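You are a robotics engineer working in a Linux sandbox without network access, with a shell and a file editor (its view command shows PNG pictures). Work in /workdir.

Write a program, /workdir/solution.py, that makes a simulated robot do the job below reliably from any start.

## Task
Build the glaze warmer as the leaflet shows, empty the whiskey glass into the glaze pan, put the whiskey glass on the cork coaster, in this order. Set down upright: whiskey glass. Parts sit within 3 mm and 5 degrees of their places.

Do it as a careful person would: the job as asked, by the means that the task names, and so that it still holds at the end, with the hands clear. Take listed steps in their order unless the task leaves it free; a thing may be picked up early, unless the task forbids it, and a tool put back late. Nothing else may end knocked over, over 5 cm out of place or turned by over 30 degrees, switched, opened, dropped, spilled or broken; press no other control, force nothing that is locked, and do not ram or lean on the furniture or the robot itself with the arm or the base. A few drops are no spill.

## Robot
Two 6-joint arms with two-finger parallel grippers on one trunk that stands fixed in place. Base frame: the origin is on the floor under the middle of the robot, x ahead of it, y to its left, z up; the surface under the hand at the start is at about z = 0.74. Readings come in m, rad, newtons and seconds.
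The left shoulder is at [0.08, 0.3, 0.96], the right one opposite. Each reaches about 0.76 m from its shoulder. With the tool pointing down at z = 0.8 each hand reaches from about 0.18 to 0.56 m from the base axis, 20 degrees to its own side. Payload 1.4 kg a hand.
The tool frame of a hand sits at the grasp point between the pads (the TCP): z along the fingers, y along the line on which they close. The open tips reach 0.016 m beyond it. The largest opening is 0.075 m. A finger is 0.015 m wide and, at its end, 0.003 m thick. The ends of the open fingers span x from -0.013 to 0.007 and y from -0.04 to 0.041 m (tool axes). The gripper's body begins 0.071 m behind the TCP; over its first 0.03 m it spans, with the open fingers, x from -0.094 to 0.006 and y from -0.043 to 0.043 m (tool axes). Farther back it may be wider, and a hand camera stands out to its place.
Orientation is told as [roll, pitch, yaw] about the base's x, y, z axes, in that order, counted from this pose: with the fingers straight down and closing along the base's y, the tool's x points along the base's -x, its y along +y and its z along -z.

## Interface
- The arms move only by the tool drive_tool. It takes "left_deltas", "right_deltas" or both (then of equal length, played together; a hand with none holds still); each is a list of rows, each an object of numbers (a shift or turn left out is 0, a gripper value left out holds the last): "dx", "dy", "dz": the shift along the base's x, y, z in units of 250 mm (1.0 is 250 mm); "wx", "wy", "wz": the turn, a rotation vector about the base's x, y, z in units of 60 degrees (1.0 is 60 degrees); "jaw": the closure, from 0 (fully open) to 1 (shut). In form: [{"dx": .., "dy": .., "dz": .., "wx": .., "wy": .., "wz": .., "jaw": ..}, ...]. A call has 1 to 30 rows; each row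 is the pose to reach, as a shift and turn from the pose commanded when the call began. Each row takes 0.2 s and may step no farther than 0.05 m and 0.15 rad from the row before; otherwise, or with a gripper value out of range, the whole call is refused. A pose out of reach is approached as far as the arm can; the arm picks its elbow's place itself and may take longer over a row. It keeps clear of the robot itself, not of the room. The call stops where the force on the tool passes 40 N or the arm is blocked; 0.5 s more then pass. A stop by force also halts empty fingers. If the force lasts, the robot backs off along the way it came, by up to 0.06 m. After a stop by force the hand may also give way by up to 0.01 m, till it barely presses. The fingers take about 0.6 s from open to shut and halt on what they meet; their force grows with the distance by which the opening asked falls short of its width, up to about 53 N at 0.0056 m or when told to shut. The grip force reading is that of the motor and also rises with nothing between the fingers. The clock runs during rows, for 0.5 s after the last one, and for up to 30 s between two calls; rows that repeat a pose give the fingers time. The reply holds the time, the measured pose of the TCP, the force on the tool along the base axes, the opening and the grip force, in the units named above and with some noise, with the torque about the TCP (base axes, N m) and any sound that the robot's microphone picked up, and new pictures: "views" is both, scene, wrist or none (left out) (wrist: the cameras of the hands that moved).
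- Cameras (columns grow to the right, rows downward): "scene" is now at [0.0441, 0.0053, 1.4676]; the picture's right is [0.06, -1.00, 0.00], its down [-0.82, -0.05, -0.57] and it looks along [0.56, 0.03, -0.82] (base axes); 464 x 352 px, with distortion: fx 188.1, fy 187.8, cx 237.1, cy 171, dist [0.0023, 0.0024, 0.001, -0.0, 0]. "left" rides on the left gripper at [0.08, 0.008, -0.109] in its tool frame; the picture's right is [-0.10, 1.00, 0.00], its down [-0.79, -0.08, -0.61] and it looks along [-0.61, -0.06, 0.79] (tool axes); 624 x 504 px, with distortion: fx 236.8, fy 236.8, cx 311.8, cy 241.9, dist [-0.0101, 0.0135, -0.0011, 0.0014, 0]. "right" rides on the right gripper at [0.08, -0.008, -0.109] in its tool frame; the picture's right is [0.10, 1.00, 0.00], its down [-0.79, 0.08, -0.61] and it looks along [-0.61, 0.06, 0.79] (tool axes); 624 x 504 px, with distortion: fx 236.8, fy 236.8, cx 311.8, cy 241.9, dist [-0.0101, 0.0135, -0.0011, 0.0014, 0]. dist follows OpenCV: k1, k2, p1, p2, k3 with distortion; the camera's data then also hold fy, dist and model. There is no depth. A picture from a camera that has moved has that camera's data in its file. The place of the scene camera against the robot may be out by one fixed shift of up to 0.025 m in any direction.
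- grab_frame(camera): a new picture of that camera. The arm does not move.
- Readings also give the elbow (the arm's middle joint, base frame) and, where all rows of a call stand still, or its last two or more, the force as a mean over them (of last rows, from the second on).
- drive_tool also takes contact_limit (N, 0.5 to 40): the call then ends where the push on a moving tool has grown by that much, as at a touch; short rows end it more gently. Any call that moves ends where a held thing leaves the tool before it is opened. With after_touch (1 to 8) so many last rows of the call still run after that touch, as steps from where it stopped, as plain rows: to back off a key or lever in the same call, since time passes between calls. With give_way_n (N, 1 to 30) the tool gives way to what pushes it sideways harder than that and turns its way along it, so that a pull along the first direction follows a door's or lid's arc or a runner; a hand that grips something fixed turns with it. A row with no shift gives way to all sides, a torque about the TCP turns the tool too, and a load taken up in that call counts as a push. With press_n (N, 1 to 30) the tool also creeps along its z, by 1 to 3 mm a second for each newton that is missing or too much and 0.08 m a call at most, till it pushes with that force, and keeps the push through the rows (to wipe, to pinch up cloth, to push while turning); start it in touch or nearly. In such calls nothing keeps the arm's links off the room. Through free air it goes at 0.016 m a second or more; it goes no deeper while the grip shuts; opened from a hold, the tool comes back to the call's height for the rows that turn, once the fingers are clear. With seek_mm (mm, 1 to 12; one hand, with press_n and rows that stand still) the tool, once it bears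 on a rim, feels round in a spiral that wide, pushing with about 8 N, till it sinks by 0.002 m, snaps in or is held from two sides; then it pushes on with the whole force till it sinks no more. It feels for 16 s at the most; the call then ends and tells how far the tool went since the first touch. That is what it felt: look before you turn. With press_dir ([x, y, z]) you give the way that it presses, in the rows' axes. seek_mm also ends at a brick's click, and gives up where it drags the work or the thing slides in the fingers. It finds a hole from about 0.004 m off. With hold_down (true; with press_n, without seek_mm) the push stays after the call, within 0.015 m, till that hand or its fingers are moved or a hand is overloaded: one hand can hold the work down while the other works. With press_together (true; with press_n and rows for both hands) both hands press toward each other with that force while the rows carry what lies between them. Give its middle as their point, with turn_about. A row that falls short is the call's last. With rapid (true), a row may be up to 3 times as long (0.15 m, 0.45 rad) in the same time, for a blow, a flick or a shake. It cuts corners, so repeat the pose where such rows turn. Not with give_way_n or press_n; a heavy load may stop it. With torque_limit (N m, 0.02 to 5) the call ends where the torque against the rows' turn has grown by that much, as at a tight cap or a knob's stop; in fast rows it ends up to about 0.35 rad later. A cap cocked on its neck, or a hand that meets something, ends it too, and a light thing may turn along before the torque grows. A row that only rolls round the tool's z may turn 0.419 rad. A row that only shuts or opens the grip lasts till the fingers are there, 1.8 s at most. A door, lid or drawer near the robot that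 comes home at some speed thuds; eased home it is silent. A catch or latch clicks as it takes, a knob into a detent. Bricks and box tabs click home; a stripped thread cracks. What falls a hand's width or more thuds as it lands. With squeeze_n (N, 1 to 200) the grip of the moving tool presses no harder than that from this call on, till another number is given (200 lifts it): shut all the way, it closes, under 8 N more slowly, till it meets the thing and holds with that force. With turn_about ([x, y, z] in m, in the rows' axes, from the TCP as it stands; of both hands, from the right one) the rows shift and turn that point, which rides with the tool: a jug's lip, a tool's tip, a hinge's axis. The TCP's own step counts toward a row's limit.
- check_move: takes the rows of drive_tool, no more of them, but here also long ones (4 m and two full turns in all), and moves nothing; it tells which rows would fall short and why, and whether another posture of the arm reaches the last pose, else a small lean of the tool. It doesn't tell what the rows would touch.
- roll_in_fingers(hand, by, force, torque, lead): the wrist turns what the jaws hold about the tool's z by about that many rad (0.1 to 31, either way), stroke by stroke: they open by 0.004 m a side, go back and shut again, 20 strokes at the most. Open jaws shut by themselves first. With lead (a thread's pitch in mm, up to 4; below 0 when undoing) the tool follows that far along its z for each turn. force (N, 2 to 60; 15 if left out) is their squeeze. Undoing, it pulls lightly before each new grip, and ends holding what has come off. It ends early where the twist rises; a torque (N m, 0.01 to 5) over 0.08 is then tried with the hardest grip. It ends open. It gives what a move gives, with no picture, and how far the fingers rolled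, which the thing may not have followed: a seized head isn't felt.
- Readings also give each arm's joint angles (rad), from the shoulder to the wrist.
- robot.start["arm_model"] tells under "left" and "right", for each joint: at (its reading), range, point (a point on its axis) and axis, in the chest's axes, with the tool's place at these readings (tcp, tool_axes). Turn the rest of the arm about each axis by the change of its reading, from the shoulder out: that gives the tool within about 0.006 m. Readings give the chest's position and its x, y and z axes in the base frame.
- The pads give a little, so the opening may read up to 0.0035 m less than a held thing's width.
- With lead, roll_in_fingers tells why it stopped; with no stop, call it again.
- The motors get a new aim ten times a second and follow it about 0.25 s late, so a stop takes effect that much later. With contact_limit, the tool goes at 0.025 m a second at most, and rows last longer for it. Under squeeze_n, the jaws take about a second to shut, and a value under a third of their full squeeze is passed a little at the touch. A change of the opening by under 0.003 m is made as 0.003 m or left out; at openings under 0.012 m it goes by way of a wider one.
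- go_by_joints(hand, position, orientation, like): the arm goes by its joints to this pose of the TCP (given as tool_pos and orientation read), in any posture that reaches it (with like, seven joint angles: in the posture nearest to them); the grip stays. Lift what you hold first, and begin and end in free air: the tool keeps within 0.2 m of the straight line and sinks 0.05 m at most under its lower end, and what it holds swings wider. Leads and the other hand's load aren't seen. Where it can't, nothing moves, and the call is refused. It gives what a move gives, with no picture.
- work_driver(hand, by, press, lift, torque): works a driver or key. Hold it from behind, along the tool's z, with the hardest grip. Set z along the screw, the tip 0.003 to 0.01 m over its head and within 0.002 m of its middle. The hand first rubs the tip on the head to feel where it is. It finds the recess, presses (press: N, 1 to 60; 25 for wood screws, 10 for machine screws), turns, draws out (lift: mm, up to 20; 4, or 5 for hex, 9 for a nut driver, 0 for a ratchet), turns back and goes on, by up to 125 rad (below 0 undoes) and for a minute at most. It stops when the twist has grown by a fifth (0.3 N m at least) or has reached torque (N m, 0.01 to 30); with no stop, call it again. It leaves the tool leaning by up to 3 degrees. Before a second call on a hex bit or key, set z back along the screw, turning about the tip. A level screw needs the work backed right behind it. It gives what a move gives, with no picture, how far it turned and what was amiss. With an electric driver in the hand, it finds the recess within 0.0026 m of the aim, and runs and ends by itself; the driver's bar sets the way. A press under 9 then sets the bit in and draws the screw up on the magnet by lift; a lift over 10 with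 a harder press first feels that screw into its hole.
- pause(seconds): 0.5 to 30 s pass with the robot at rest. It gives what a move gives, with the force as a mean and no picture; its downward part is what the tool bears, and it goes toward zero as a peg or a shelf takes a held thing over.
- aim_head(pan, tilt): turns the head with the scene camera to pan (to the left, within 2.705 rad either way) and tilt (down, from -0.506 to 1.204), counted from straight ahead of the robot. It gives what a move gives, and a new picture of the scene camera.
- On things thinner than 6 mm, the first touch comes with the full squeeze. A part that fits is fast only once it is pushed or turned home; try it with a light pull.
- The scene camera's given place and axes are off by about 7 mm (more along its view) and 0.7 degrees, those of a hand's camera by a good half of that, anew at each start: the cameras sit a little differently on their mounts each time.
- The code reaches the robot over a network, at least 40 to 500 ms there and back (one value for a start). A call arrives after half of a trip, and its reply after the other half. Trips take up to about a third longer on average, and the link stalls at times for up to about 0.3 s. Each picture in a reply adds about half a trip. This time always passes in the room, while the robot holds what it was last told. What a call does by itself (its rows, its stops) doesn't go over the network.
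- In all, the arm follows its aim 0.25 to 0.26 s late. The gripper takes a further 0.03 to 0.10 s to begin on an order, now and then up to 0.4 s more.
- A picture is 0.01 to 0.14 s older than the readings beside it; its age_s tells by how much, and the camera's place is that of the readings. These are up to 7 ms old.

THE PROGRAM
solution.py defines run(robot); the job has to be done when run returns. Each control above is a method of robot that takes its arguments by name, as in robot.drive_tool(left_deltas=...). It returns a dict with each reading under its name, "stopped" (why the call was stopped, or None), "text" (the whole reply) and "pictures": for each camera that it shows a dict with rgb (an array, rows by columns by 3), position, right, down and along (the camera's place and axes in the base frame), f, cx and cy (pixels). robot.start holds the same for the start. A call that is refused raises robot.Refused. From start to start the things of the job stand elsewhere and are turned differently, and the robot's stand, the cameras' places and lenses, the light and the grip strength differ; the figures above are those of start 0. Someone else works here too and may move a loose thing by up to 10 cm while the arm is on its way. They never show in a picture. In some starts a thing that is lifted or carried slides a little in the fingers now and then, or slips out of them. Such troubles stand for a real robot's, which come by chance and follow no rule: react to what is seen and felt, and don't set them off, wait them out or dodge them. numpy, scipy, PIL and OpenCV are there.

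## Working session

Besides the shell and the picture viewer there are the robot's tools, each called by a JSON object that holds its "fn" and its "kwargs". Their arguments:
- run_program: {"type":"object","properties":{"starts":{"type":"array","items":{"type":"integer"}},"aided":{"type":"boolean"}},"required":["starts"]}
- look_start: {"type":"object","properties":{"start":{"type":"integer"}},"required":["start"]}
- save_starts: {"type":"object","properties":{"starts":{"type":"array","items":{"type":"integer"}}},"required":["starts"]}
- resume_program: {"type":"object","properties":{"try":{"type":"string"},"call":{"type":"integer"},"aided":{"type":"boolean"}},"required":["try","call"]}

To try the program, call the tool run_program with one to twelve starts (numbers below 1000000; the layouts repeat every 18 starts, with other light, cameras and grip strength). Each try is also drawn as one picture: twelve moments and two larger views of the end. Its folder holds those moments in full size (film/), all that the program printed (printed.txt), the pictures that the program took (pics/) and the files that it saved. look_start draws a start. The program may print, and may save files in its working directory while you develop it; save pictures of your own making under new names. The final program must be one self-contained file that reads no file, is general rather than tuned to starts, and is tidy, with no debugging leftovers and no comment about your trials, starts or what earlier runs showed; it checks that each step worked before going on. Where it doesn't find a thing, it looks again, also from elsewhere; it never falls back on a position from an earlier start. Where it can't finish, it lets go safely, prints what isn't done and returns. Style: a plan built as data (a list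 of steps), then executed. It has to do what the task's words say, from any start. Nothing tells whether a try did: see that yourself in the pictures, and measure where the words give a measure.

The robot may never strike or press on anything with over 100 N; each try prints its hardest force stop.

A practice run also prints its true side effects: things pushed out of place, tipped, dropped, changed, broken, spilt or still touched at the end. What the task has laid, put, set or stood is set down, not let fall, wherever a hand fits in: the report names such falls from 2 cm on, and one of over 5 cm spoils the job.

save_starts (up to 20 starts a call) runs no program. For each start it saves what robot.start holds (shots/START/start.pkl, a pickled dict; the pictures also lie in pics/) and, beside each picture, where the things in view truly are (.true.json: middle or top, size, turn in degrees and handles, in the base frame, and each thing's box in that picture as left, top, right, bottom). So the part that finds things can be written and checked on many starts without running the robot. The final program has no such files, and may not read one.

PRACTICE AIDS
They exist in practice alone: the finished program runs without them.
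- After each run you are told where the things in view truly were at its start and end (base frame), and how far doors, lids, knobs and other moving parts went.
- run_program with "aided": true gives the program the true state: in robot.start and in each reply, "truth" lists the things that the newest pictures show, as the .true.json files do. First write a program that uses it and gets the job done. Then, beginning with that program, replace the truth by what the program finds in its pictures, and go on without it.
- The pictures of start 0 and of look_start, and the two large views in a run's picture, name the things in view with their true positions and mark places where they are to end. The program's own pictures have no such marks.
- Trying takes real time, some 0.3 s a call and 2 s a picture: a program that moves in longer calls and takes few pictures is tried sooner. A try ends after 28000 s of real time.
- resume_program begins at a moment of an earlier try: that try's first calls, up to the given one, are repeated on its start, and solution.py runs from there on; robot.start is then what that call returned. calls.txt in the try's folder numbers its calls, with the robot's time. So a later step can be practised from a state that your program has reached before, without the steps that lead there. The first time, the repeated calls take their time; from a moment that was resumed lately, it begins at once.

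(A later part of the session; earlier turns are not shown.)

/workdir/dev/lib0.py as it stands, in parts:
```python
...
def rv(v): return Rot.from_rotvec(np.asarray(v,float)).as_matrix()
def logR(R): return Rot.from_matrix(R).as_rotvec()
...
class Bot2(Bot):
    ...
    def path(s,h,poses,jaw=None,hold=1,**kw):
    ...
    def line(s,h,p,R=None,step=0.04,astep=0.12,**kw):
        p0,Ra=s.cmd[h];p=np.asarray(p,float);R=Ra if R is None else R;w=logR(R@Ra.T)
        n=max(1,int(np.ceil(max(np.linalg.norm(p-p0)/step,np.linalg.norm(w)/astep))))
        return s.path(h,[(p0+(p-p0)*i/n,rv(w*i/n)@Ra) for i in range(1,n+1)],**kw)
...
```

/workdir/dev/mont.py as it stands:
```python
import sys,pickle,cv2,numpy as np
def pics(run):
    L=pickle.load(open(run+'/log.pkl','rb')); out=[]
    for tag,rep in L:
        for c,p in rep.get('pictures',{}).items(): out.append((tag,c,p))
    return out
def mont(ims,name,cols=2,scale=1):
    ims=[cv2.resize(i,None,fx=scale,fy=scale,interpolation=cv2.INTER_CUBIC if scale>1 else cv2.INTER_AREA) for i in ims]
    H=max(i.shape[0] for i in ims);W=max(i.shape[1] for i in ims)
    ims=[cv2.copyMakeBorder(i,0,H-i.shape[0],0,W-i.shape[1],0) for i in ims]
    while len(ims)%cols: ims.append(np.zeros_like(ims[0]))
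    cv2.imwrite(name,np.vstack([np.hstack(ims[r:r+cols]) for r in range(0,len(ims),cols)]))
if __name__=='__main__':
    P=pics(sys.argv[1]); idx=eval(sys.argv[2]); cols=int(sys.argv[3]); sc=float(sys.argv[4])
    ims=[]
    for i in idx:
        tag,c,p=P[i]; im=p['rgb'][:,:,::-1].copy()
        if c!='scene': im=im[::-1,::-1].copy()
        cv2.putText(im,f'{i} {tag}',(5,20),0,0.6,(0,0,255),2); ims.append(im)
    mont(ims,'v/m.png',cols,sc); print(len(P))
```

{"fn": "run_program", "kwargs": {"starts": [17], "aided": true}}

```text
start 17: the program ran to its end; ended at 168 s after 62 calls; force stops 0; side effects: none; picture: runs/004_start17/film.png
truly, at the start (base frame, m): fuel can middle [0.317, -0.055, 0.772], turned -40.0 degrees; side frame middle [0.258, -0.165, 0.797], turned 0.0 degrees; side frame middle [0.306, -0.165, 0.797], turned 0.0 degrees; top plate middle [0.462, -0.17, 0.774], turned -90.0 degrees; glaze pan middle [0.418, 0.2, 0.794], turned -180.0 degrees; whiskey glass middle [0.289, 0.082, 0.792], turned 76.0 degrees; cork coaster middle [0.241, 0.227, 0.755], turned 27.0 degrees; warmer base middle [0.452, 0.015, 0.76], turned -90.0 degrees; white prep board middle [0.392, 0.015, 0.754], turned -90.0 degrees; glaze warmer leaflet middle [0.713, 0.025, 0.873], turned -82.0 degrees
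truly, at the end (base frame, m): fuel can middle [0.317, -0.055, 0.772], turned -40.0 degrees; side frame middle [0.258, -0.165, 0.797], turned 0.0 degrees; side frame middle [0.306, -0.165, 0.797], turned 0.0 degrees; top plate middle [0.462, -0.17, 0.774], turned -90.0 degrees; glaze pan middle [0.418, 0.2, 0.794], turned -180.0 degrees; whiskey glass middle [0.289, 0.082, 0.792], turned 76.0 degrees; cork coaster middle [0.241, 0.227, 0.755], turned 27.0 degrees; warmer base middle [0.452, 0.015, 0.76], turned -90.0 degrees; white prep board middle [0.392, 0.015, 0.754], turned -90.0 degrees; glaze warmer leaflet middle [0.713, 0.025, 0.873], turned -82.0 degrees
4 -0.2] [0.7, -1.2, 0.5]
right [ 0.  -1.1  0.1] [ 0.3 -0.3 -0.2] [-1.1, -0.5, 0.1]
right [-0.7  0.6 -0.1] [-0.7 -0.  -0.3] [-0.7, 1.0, -0.3]
right [-0.1  0.8  0.1] [0.5 0.2 0.4] [-2.1, -2.0, 0.0]
right [ 0.4  0.8 -0.1] [-0.5 -0.1  0.5] [1.2, -0.2, -0.1]
right [-1.2  2.   0.2] [0.3 0.1 0.5] [-0.6, 0.4, -0.1]
right [ 0.6 -0.3 -0.7] [-0.1  0.3 -0.3] [0.0, 0.3, -0.2]
right [ 0.8 -1.2 -1.4] [ 0.  -0.1  0.1] [-0.8, -0.8, -0.7]
right [-1.7  0.3 -0.2] [-0.4  0.3 -0. ] [0.3, 0.9, -0.4]
right [-0.7  0.  -1.1] [-0.   0.4  0.4] [-1.1, 0.3, -0.6]
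right [ 0.7 -0.1  0.4] [ 0.6 -0.1 -0.5] [0.0, -0.6, 0.2]
right [-0.6  0.3 -2.6] [-0.3  0.3 -0. ] [0.8, 0.5, 0.1]
right [-1.  -0.9 -1. ] [-0.   0.5  0.2] [-0.4, -0.6, 0.9]
right [ 0.5 -1.6 -0.4] [-0.3 -0.2 -0.4] [-0.2, -0.1, -0.5]
right [1.1 0.  0.9] [-0.1 -0.2  0.2] [-0.1, 0.6, 0.2]
right [ 0.5 -0.   0.8] [ 0.3  0.1 -0.7] [-1.2, -1.3, -0.2]
right [-0.5  0.9 -1.6] [-0.1  0.3  0.5] [1.1, 1.1, 0.5]
right [ 0.5 -1.9 -0.1] [ 0.1 -0.3 -0.3] [-1.2, 0.4, 0.2]
left [-0.8  0.6 -0.8] [ 0.2  0.6 -0. ] [0.3, 0.8, 0.3]
left [-0.8 -0.2  1. ] [-0.1 -0.4 -0.4] [-0.5, 0.5, 0.1]
left [-0.1  0.4 -1.8] [-0.1  0.3  0.3] [0.4, -0.3, -0.9]
left [ 0.7  0.6 -1.6] [-0.   0.4  0.5] [0.4, -0.9, -0.2]
left [-1.7  0.7  1.6] [ 0.1 -0.3  0.3] [-0.4, 0.9, 0.8]
left [0.5 0.6 2.1] [-0.3  0.1 -0.4] [-0.3, 0.5, -0.9]
left [-0.1 -0.2 -1. ] [0.4 0.2 0.1] [2.4, -0.7, 0.8]
left [-1.   0.5  0.9] [0.2 0.  0.1] [0.7, -0.8, -0.4]
left [-0.8  0.8 -1.6] [ 0.3  0.4 -0.4] [0.9, -1.4, -0.1]
left [ 0.1 -0.3  1.8] [-0.1 -0.4  0.1] [-0.1, -0.5, 0.0]
left [-0.4 -0.9 -2. ] [ 0.3  0.5 -0.1] [3.8, -1.0, 0.1]
left [-0.   0.6 -2.1] [-0.1  0.4 -0.2] [0.1, -0.3, -1.2]
left [-0.6 -0.3  1.1] [ 0.1 -0.1  0.4] [0.4, -0.4, 0.2]
left [ 2.1  2.  -0.9] [ 0.3  0.  -0.1] [1.5, 0.7, 0.4]
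left [-1.1  0.9  2.1] [ 0.2 -0.   0.2] [-0.2, -0.7, -0.5]
left [ 0.6 -0.7 -0.2] [-0.1  0.1  0.1] [-1.6, -1.4, -1.6]
left [-0.1  0.9 -1.7] [-0.3  0.6 -0. ] [-0.4, -0.2, 0.1]
left [-0.6 -0.9 -0.9] [0.5 0.4 0.2] [1.2, -0.3, 0.0]
left [0.2 0.3 0.8] [0.1 0.4 0. ] [-1.0, 0.4, 0.6]
left [-1.2  0.8  1.1] [ 0.  -0.5 -0.3] [-1.2, -0.1, -0.1]
left [ 0.1 -1.1 -0.5] [-0.3  0.3  0.2] [1.7, -0.1, -0.3]
left [-0.9 -0.2 -0.2] [ 0.2 -0.3 -0.6] [-1.3, 0.2, 1.0]
left [-0.5 -1.2 -0.2] [-0.   0.4 -0.3] [0.4, 0.1, 0.6]
left [2.  0.3 0.9] [-0.1  0.   0.5] [0.6, -0.4, 0.5]
left [-0.9 -0.7  0.3] [-0.  -0.2 -0.5] [-0.7, 0.2, 0.1]
left [ 1.3  0.9 -0.5] [ 0.3 -0.2  0.5] [1.3, -0.3, -0.1]
left [-0.7 -0.5  0.9] [-0.1  0.1 -0.2] [-0.4, 0.8, 0.0]
```

```bash
cd /workdir; python3 dev/mont.py runs/004_start17 "range(0,60,2)" 6 0.42
```

```text
63
```

View /workdir/v/m.png

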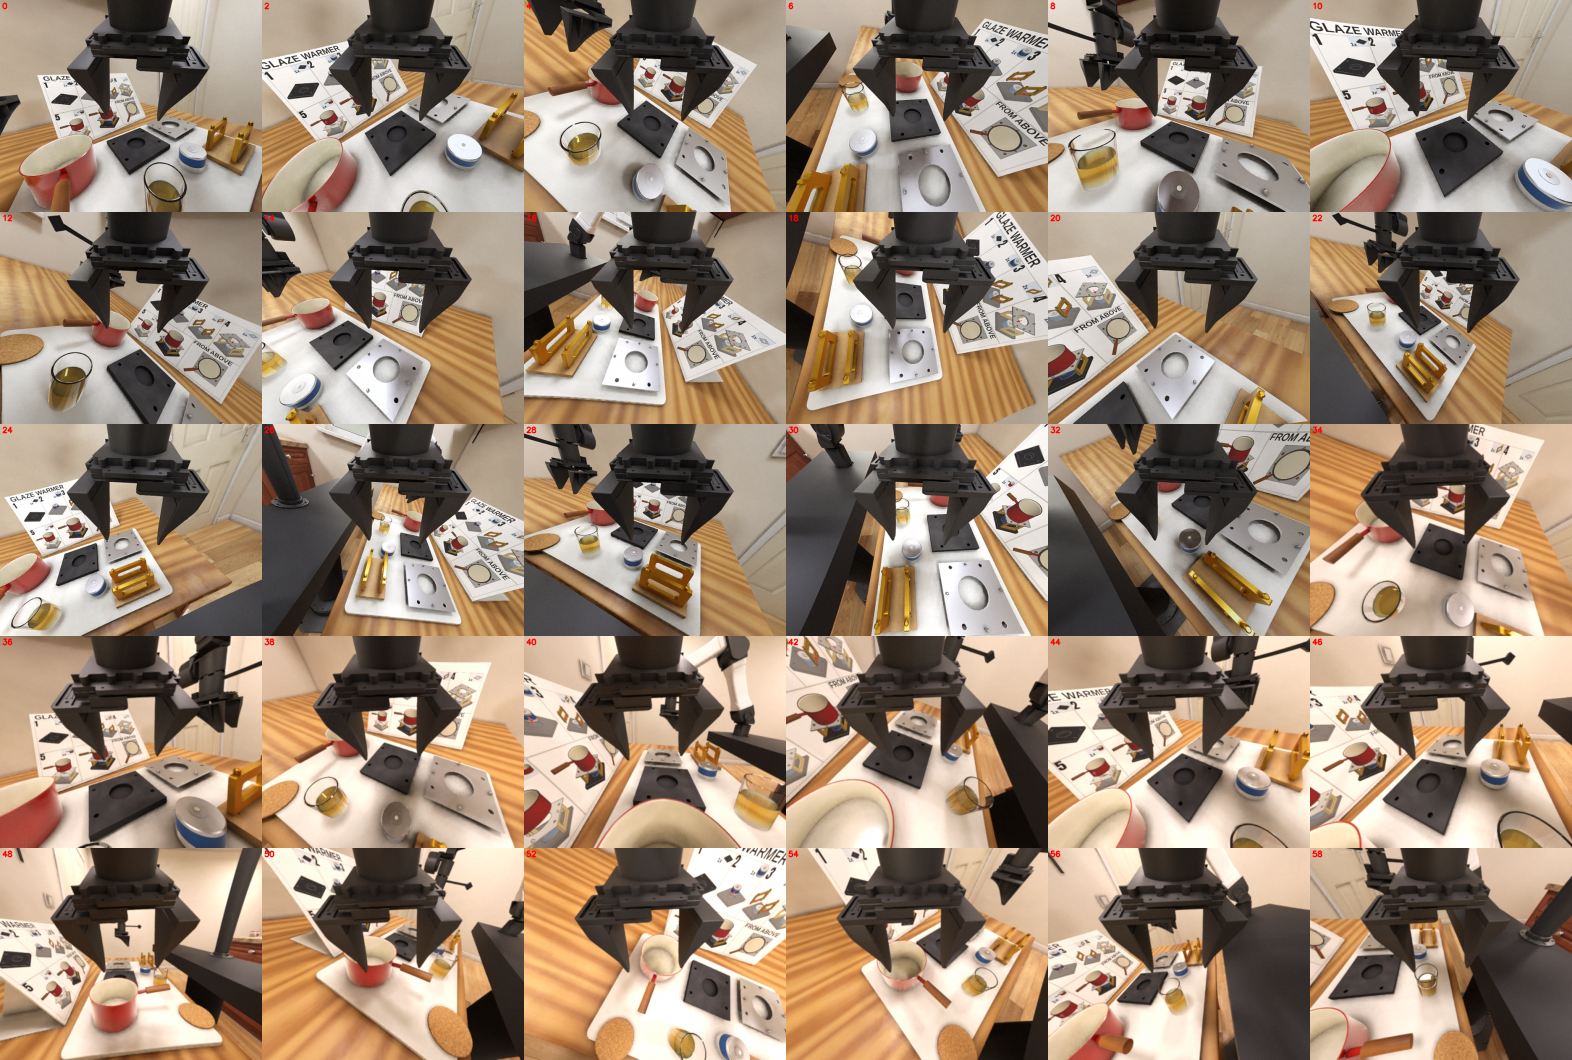

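```bash
cd /workdir; cat > dev/crop.py <<'EOF'
import sys;sys.path.insert(0,'/workdir/dev')
from mont import *
def crop(P,i,cx,cy,w,out=500):
    im=P[i][2]['rgb'][::-1,::-1,::-1].copy()
    c=cv2.getRectSubPix(im,(w,int(w*.8)),(cx,cy)); c=cv2.resize(c,(out,int(out*.8)),interpolation=cv2.INTER_CUBIC)
    cv2.putText(c,str(i),(5,20),0,0.6,(0,0,255),2); return c
if __name__=='__main__':
    P=pics(sys.argv[1]); mont([crop(P,*a) for a in eval(sys.argv[2])],'v/m.png',3)
EOF
python3 dev/crop.py runs/004_start17 "[(28,470,380,200),(24,320,380,160),(16,100,310,220),(30,260,390,260),(10,380,350,260),(48,330,370,380),(12,170,400,200),(10,540,410,200),(36,520,400,240)]"
```

```text
(no output)
```

View /workdir/v/m.png

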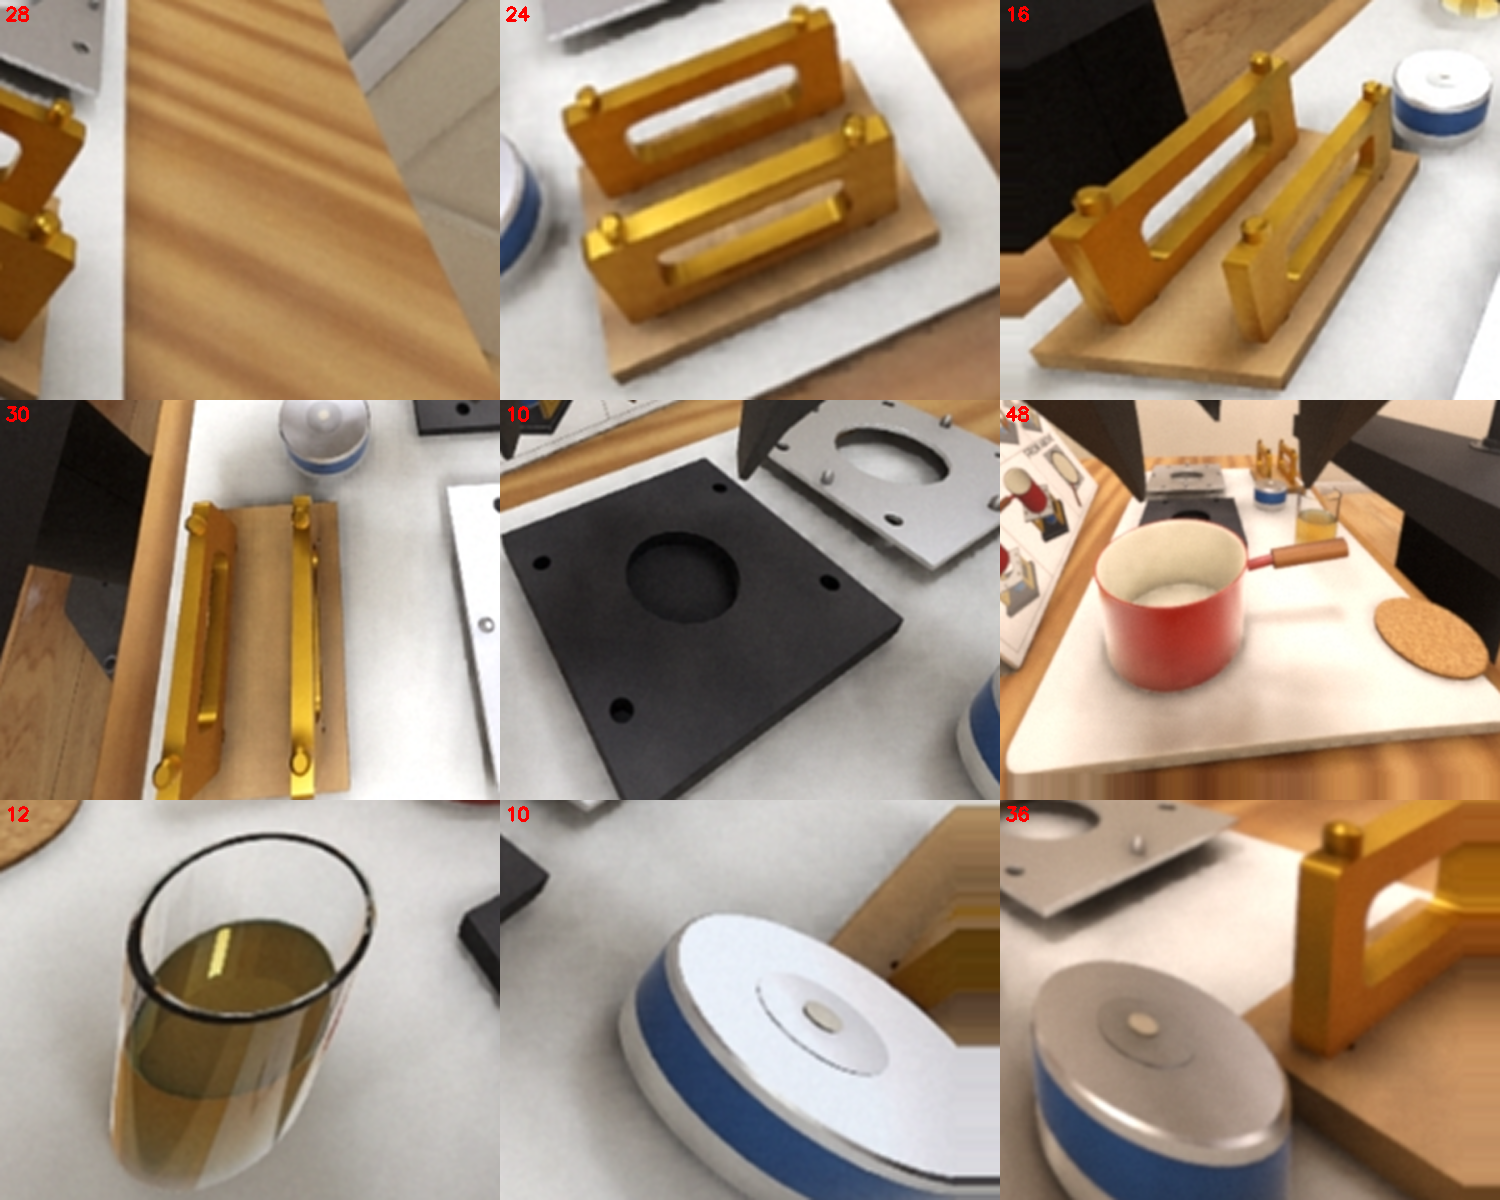

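```bash
cd /workdir; cat > dev/vis0.py <<'EOF'
import sys;sys.path.insert(0,'/workdir/dev')
from lib0 import *
from mont import *
np.set_printoptions(precision=4,suppress=True,linewidth=170)
def orth(M):
    u,_,vt=np.linalg.svd(M);return u@vt
class Cam:
    def __init__(s,p):
        s.p=p;s.R=orth(np.array([p['right'],p['down'],p['along']]).T);s.t=np.array(p['position'],float)
        s.f=np.array([p['f'],p.get('fy',p['f'])]);s.c=np.array([p['cx'],p['cy']]);s.d=np.array(p.get('dist',np.zeros(5)))
        s.K=np.array([[s.f[0],0,s.c[0]],[0,s.f[1],s.c[1]],[0,0,1]])
    def projc(s,v):
        z=np.maximum(v[...,2],1e-3);x=v[...,0]/z;y=v[...,1]/z;r=np.minimum(x*x+y*y,4);k1,k2,p1,p2,k3=s.d
        g=1+r*(k1+r*(k2+r*k3))
        return np.stack([x*g+2*p1*x*y+p2*(r+2*x*x),y*g+p1*(r+2*y*y)+2*p2*x*y],-1)*s.f+s.c
    def proj(s,P): return s.projc((np.asarray(P)-s.t)@s.R)
    def norm(s,uv): return cv2.undistortPoints(np.asarray(uv,float).reshape(-1,1,2),s.K,s.d).reshape(-1,2)
    def ray(s,uv):
        n=s.norm(uv);return np.c_[n,np.ones(len(n))]@s.R.T
    def onz(s,uv,z):
        r=s.ray(uv);return s.t+r*((z-s.t[2])/r[:,2])[:,None]
def circ(c,r,n=40):
    a=np.linspace(0,2*np.pi,n+1);return np.array(c)+np.c_[r*np.cos(a),r*np.sin(a),0*a]
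def rect(c,a,b,n=12):
    k=np.array([[-a,-b,0],[a,-b,0],[a,b,0],[-a,b,0],[-a,-b,0]])
    return np.array(c)+np.vstack([np.linspace(k[i],k[i+1],n) for i in range(4)])
def draw(im,cam,P,col=(0,255,0),sc=1):
    ok=((P-cam.t)@cam.R)[:,2]>0.02;u=(cam.proj(P)+0.5)*sc-0.5
    for i in range(len(P)-1):
        if ok[i] and ok[i+1] and abs(u[i:i+2]).max()<5000: cv2.line(im,tuple((u[i]*16).astype(int)),tuple((u[i+1]*16).astype(int)),col,1,cv2.LINE_AA,4)
EOF
cat > /tmp/a.py <<'EOF'
import sys;sys.path.insert(0,'/workdir/dev')
from vis0 import *
P=pics('runs/004_start17');ims=[]
B=np.array([0.452,0.015,0])
for i in [2,6,18,24,30,34,38,48,52]:
    c=Cam(P[i][2]);im=c.p['rgb'][:,:,::-1].copy()
    for L in [rect(B+[0,0,.769],.073,.073),rect(B+[-.06,0,.752],.17,.28),rect(B+[.01,-.185,.772],.073,.073)]: draw(im,c,L)
    ims.append(im[::-1,::-1].copy())
mont(ims,'v/m.png',3,0.8)
EOF
python3 /tmp/a.py
```

```text
(no output)
```

View /workdir/v/m.png

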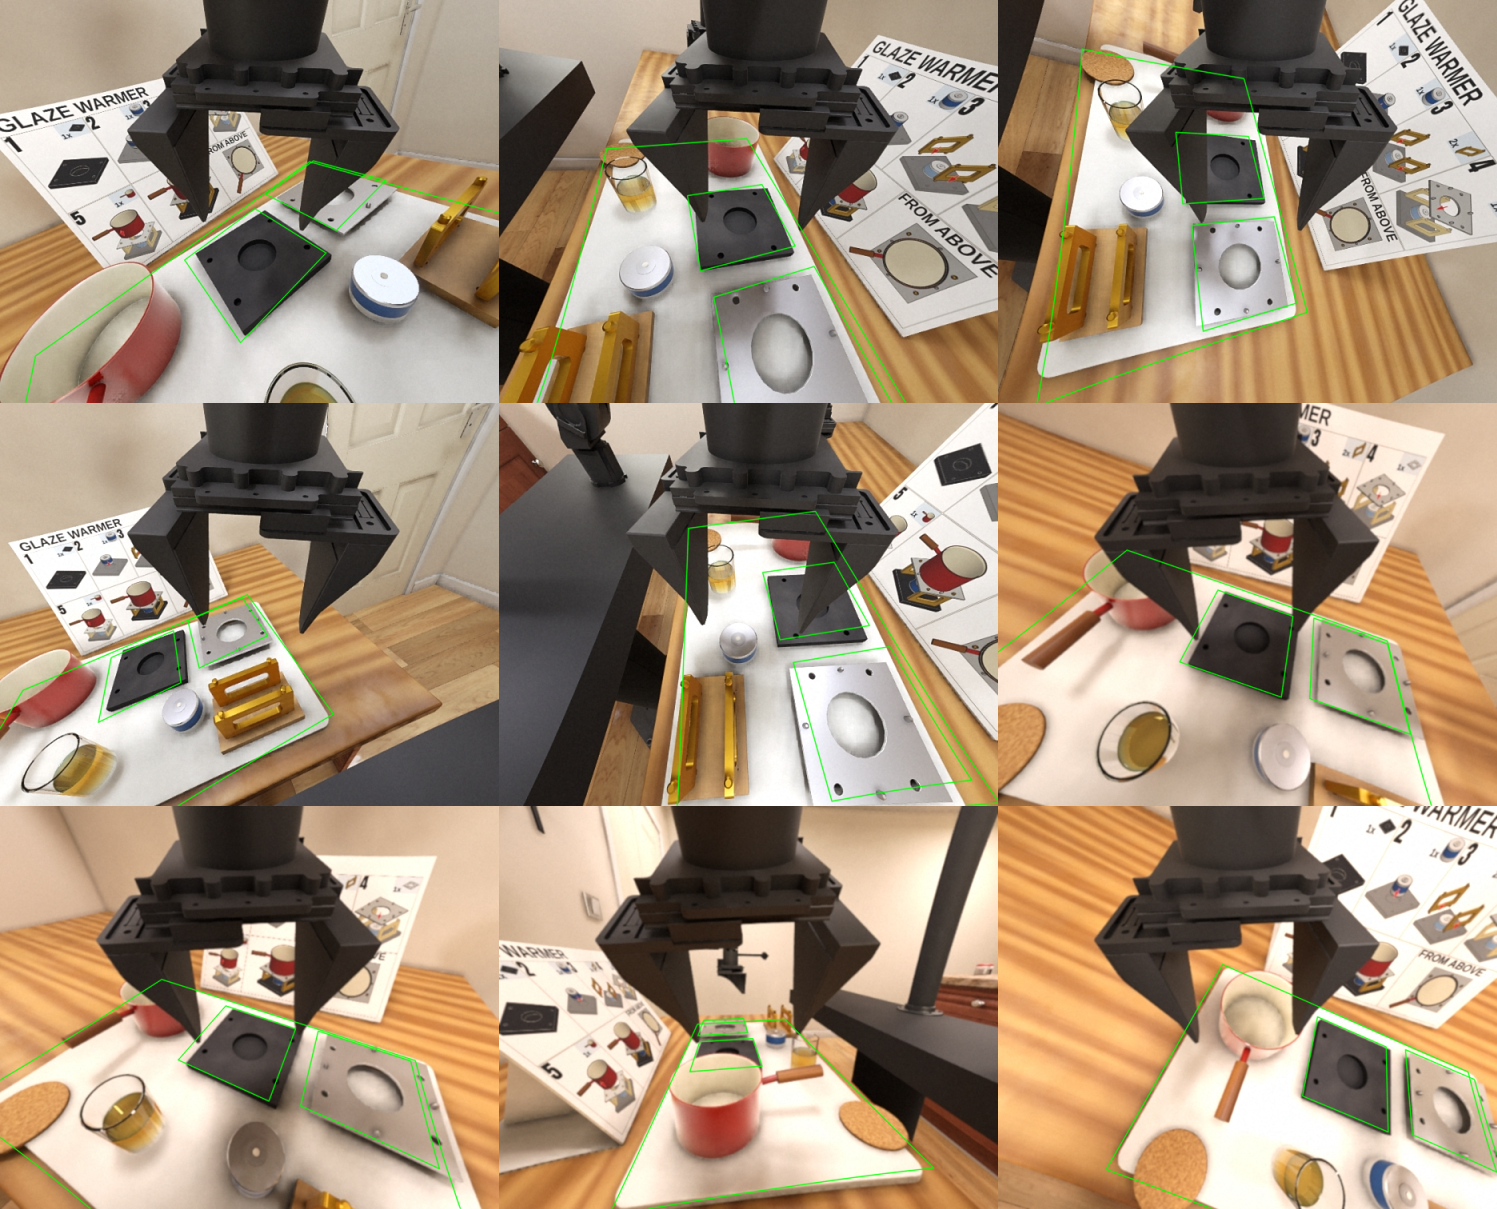

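```bash
cd /workdir; cat >> dev/vis0.py <<'EOF'
LUM=np.array([1,1,1])/3;YEL=np.array([.5,.5,-1]);RED=np.array([1,-.7,-.3])
def seg(a,b,side,nrm,w,n,name,m=0.06):
    a=np.array(a,float);b=np.array(b,float);t=np.linspace(m,1-m,n)[:,None]
    return dict(X=a+(b-a)*t,T=np.tile((b-a)/np.linalg.norm(b-a),(n,1)),S=np.tile(side,(n,1))*1.,N=np.tile(nrm,(n,1))*1.,w=w,name=name)
def ring(c,r,w,n,name,nrm='up',side='in'):
    a=(np.arange(n)+.5)/n*2*np.pi;o=np.c_[np.cos(a),np.sin(a),0*a];up=np.tile([0,0,1.],(n,1))
    V=dict(up=up,out=o,down=-up);V['in']=-o
    return dict(X=np.array(c)+r*o,T=np.c_[-o[:,1],o[:,0],0*a],S=V[side],N=V[nrm],w=w,name=name)
def quad(c,a,b,w,n,name,nrm='up',side='in',m=0.06):
    out=[]
    for o,l,h in (([1,0,0],b,a),([-1,0,0],b,a),([0,1,0],a,b),([0,-1,0],a,b)):
        o=np.array(o,float);t=np.array([-o[1],o[0],0]);V=dict(up=[0,0,1],out=o);V['in']=-o
        out.append(seg(c+o*h-t*l,c+o*h+t*l,V[side],V[nrm],w,n,name,m))
    return out
def pack(L):
    E={k:np.vstack([e[k] for e in L]) for k in 'XTSN'}
    E['W']=np.vstack([np.tile(e['w'] if e['w'] is not None else [0,0,0],(len(e['X']),1)) for e in L]).astype(float)
    E['name']=np.concatenate([[e['name']]*len(e['X']) for e in L]);return E
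def wb(rgb):
    f=rgb.astype(np.float32);s=f[::4,::4].reshape(-1,3);s=s[(s.min(1)>110)&(s.max(1)<252)]
    sat=(s[:,0]-s[:,2])/s.sum(1);w=np.median(s[sat<np.percentile(sat,30)],0)
    return f*(w.mean()/w).astype(np.float32)
def grip_mask(ims):
    m=np.percentile(np.array([i.mean(2) for i in ims]),85,axis=0)<112
    return cv2.dilate(cv2.morphologyEx(m.astype(np.uint8),cv2.MORPH_CLOSE,np.ones((9,9))),np.ones((9,9)))>0
def geom(cam,E):
    u=cam.proj(E['X']);t=cam.proj(E['X']+1e-4*E['T'])-u;t/=np.linalg.norm(t,axis=1)[:,None]+1e-12
    n=np.c_[-t[:,1],t[:,0]];sd=cam.proj(E['X']+1e-4*E['S'])-u
    n*=np.where((n*sd).sum(1)<0,-1,1)[:,None]
    d=cam.t-E['X'];z=-(d@cam.R)[:,2];d/=np.linalg.norm(d,axis=1)[:,None]
    H,W=cam.img.shape[:2]
    ok=((d*E['N']).sum(1)>0.08)&(z>0.03)&(u[:,0]>4)&(u[:,0]<W-5)&(u[:,1]>4)&(u[:,1]<H-5)
    ui=np.clip(u.round().astype(int),0,[W-1,H-1]);ok&=~cam.mask[ui[:,1],ui[:,0]]
    return u,n,ok
def profile(cam,u,n,W,L):
    s=np.arange(-L-1,L+1.01,0.5);t=np.c_[-n[:,1],n[:,0]];pr=0
    for o in(-1,0,1):
        p=(u[:,None]+n[:,None]*s[None,:,None]+o*t[:,None]).astype(np.float32)
        pr=pr+cv2.remap(cam.img,p[...,0],p[...,1],cv2.INTER_LINEAR,borderMode=cv2.BORDER_REPLICATE)/3
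    g=pr[:,4:]-pr[:,:-4]
    sc=np.where(W.any(1)[:,None],(g*W[:,None]).sum(2),np.linalg.norm(g,axis=2)/1.7)
    return s[2:-2],sc
def match(cam,u,n,W,L,thr=6):
    s,sc=profile(cam,u,n,W,L)
    pk=(sc[:,1:-1]>=sc[:,:-2])&(sc[:,1:-1]>sc[:,2:])&(sc[:,1:-1]>thr)
    v=np.where(pk,np.sqrt(np.abs(sc[:,1:-1]))*np.exp(-0.5*(s[1:-1]/(0.7*L))**2),0);j=v.argmax(1)+1;i=np.arange(len(u))
    a,b,c=sc[i,j-1],sc[i,j],sc[i,j+1];d=s[j]+0.25*(a-c)/np.minimum(a-2*b+c,-1e-6)
    return d,v.max(1)>0
def moved(cam,x):
    import copy;c=copy.copy(cam);c.R=rv(x[3:6])@cam.R;c.t=cam.t+x[:3];return c
def fitcam(cam,E,Ls=(8,5,3,2,2),prior=0.01):
    for L in Ls:
        u,n,ok=geom(cam,E);X=E['X'][ok];u=u[ok];n=n[ok]
        d,f=match(cam,u,n,E['W'][ok],L);X=X[f];n=n[f];tg=u[f]+n*d[f,None]
        for it in range(4):
            r=((cam.proj(X)-tg)*n).sum(1)
            J=np.array([(((moved(cam,e*1e-5).proj(X)-tg)*n).sum(1)-r)/1e-5 for e in np.eye(6)]).T
            w=1/(1+(r/(L/4))**2)**2
            cam=moved(cam,-np.linalg.solve(J.T@(J*w[:,None])+np.eye(6)*1e3,J.T@(r*w)))
    cam.inl=(np.abs(r)<0.7).sum();cam.nv=ok.sum();cam.rms=np.median(np.abs(r));return cam
def coarse(cam,E,span=6,step=1.0):
    u,n,ok=geom(cam,E);X=E['X'][ok];u=u[ok];n=n[ok]
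    s,sc=profile(cam,u,n,E['W'][ok],50);sc=cv2.GaussianBlur(cv2.dilate(np.clip(sc/30,0,1).astype(np.float32),np.ones((1,7))),(15,1),3)
    J=np.array([((moved(cam,e*1e-5).proj(X)-u)*n).sum(1)/1e-5 for e in np.eye(6)[3:]]).T
    g=np.radians(np.arange(-span,span+.01,step));G=np.array(np.meshgrid(g,g,g)).reshape(3,-1).T
    idx=np.clip(((G@J.T-s[0])*2).round().astype(int),0,len(s)-1)
    tot=sc[np.arange(len(X))[None],idx].sum(1);return [moved(cam,np.r_[0,0,0,G[k]]) for k in np.argsort(-tot)[:4]]
EOF
cat > dev/g1.py <<'EOF'
from vis0 import *
P=pics('runs/004_start17')[:60]
B=np.array([0.452,0.015,0])
E=pack(quad(B+[0,0,.769],.073,.073,-LUM,20,'base')+quad(B+[-.06,0,.752],.17,.28,-YEL,40,'board')+quad(B+[.01,-.185,.772],.073,.073,None,14,'plate'))
M={h:grip_mask([p['rgb'] for _,c,p in P if c==h]) for h in('left','right')}
cv2.imwrite('v/mask.png',np.hstack(list(M.values()))*255)
cams=[];ims=[]
for i,(_,h,p) in enumerate(P):
    c=Cam(p);c.img=wb(p['rgb']);c.mask=M[h];c.h=h
    c1=max((fitcam(k,E) for k in coarse(c,E)),key=lambda k:k.inl)
    print(i,c1.inl,c1.nv,round(c1.rms,2),((c1.t-c.t)*1000).round(1),np.degrees(logR(c1.R@c.R.T)).round(1)) if i%4==0 else 0
    cams.append(c1)
pickle.dump([(c.R,c.t) for c in cams],open('v/cams1.pkl','wb'));pickle.dump(M,open('v/M17.pkl','wb'))
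for i in [2,6,18,24,38,48]:
    c=cams[i];im=c.p['rgb'][:,:,::-1].copy()
    for L in [rect(B+[0,0,.769],.073,.073),rect(B+[-.06,0,.752],.17,.28),rect(B+[.01,-.185,.772],.073,.073)]: draw(im,c,L)
    ims.append(im[::-1,::-1].copy())
mont(ims,'v/m.png',3,0.8)
EOF
time python3 dev/g1.py
```

```text
0 128 210 0.23 [  3.8   6.5 -14.4] [-3.2 -0.8  3. ]
4 131 206 0.23 [2.8 3.9 3.2] [-1.8 -0.3  3.9]
8 128 200 0.16 [-4.   0.7 -0. ] [-2.8 -2.9  3.1]
12 107 164 0.07 [-8.3 -0.5  0.2] [-2.6 -2.9  3.2]
16 165 245 0.16 [ 0.1  0.8 13. ] [-3.2 -3.1  3.4]
20 130 147 0.11 [-14.7   8.4   0.2] [-2.4 -1.7  4.6]
24 163 237 0.11 [-9.5  2.   1.8] [-2.3 -2.3  4.4]
28 175 252 0.11 [-9.5 -0.6  0.9] [-1.9 -2.7  4.1]
32 106 143 0.15 [-3.5  0.2  2. ] [-0.  -2.8  4.9]
36 125 205 0.21 [4.6 4.3 1.1] [1.2 1.2 1.4]
40 135 216 0.17 [-2.2  2.8  3. ] [1.  1.8 1.3]
44 142 188 0.09 [ 4.1  2.3 -1.2] [0.8 1.  1.2]
48 165 262 0.22 [-3.   3.   2.7] [-0.1  1.   1.1]
52 143 214 0.13 [ 8.9 -1.7  5.1] [0.8 1.5 0.9]
56 107 200 0.32 [-1.3 -4.7  1.7] [1.8 0.2 1.8][ WARN:0@1.048] global loadsave.cpp:1063 imwrite_ Unsupported depth image for selected encoder is fallbacked to CV_8U.

real	0m4.984s
user	0m8.247s
sys	0m0.447s
```

View /workdir/v/m.png

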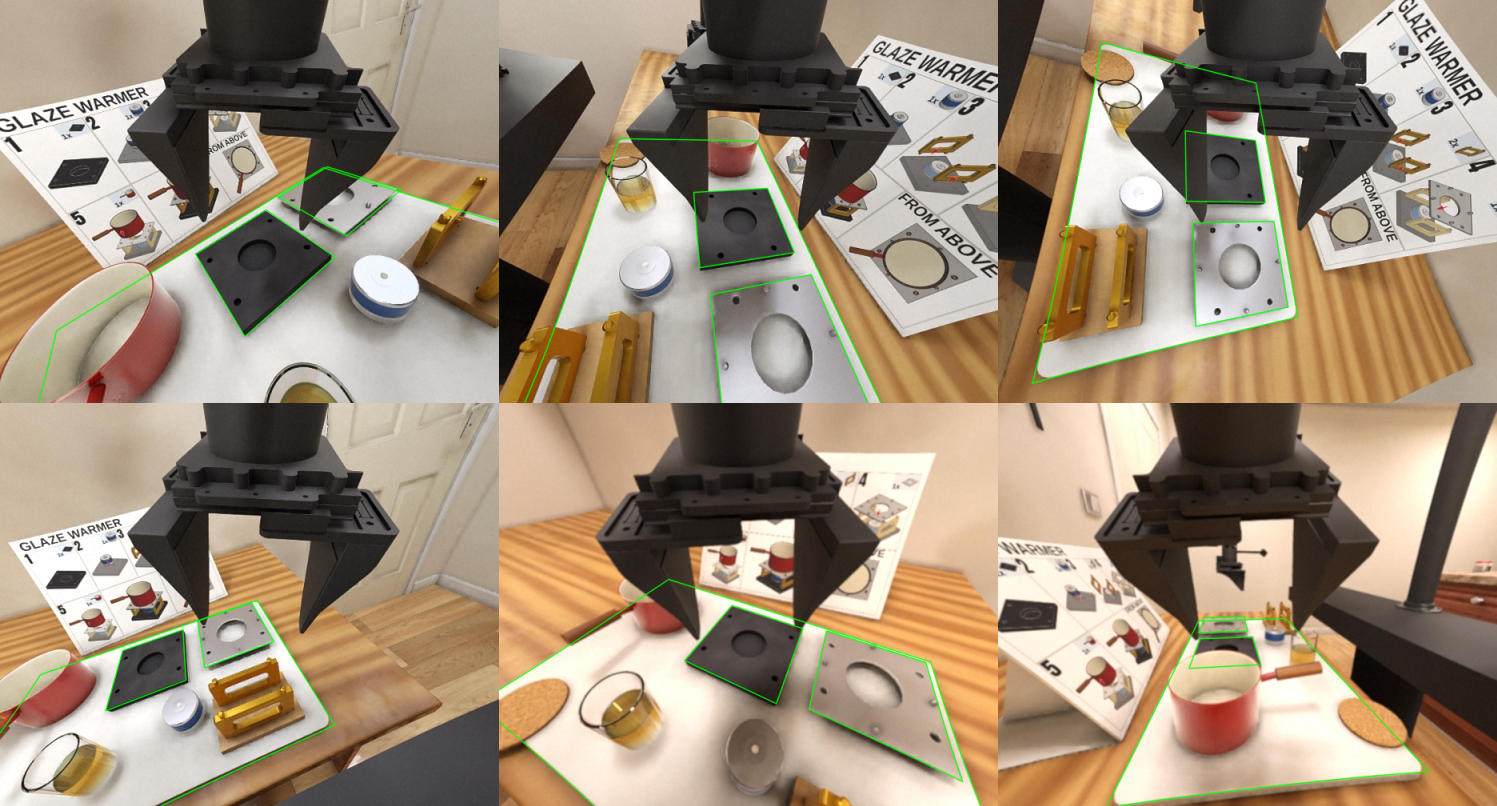

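```bash
cd /workdir; cat > dev/g2.py <<'EOF'
from vis0 import *
def load(f='v/cams1.pkl'):
    P=pics('runs/004_start17')[:60];M=pickle.load(open('v/M17.pkl','rb'));cams=[]
    for (_,h,p),(R,t) in zip(P,pickle.load(open(f,'rb'))):
        c=Cam(p);c.img=wb(p['rgb']);c.mask=M[h];c.h=h;c.R0,c.t0=c.R,c.t;c.R=R;c.t=t;cams.append(c)
    return cams
def ortho(cams,c0,e1,e2,h1,h2,res=0.00033,maxd=0.3,cosmin=0.4,grid=True):
    e1=np.array(e1,float);e2=np.array(e2,float);a=np.arange(-h1,h1,res);b=np.arange(-h2,h2,res)
    X=c0+a[None,:,None]*e1+b[:,None,None]*e2;n=np.cross(e2,e1);st=[]
    for c in cams:
        d=c.t-c0
        if np.linalg.norm(d)>maxd or d@n/np.linalg.norm(d)<cosmin:continue
        u=c.proj(X).astype(np.float32);im=cv2.remap(c.img,u[...,0],u[...,1],cv2.INTER_CUBIC)
        ok=cv2.remap((~c.mask).astype(np.uint8),u[...,0],u[...,1],cv2.INTER_NEAREST)>0;ok&=((X-c.t)@c.R)[...,2]>0.02
        im[~ok]=np.nan;st.append(im)
    im=np.clip(np.nan_to_num(np.nanmedian(np.array(st),0)),0,255)
    im=(255*(im/255)**0.8).astype(np.uint8)[:,:,::-1].copy()
    if grid:
        for i in range(-20,21):
            for j in range(-20,21): cv2.circle(im,(int(round((i*.01+h1)/res)),int(round((j*.01+h2)/res))),2 if i%5==0 and j%5==0 else 1,(0,0,255),-1)
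    return im
if __name__=='__main__':
    cams=load();B=np.array([0.452,0.015,0])
    ims=[ortho(cams,B+[0,0,.769],[0,-1,0],[-1,0,0],.08,.08),ortho(cams,B+[0.01,-.185,.772],[0,-1,0],[-1,0,0],.08,.08),
     ortho(cams,B+[-.198,-.18,.797],[0,-1,0],[0,0,-1],.08,.08,maxd=.35,cosmin=.25),ortho(cams,B+[-.17,-.18,.829],[0,-1,0],[-1,0,0],.08,.08),
     ortho(cams,B+[-.17,-.18,.767],[0,-1,0],[-1,0,0],.08,.08),ortho(cams,np.array([.373,.2,.837]),[0,-1,0],[-1,0,0],.16,.16,res=.00066)]
    mont(ims,'v/m.png',3,1)
EOF
time python3 dev/g2.py 2>&1 | tail -3
```

```text
real	0m8.116s
user	0m6.886s
sys	0m1.905s
```

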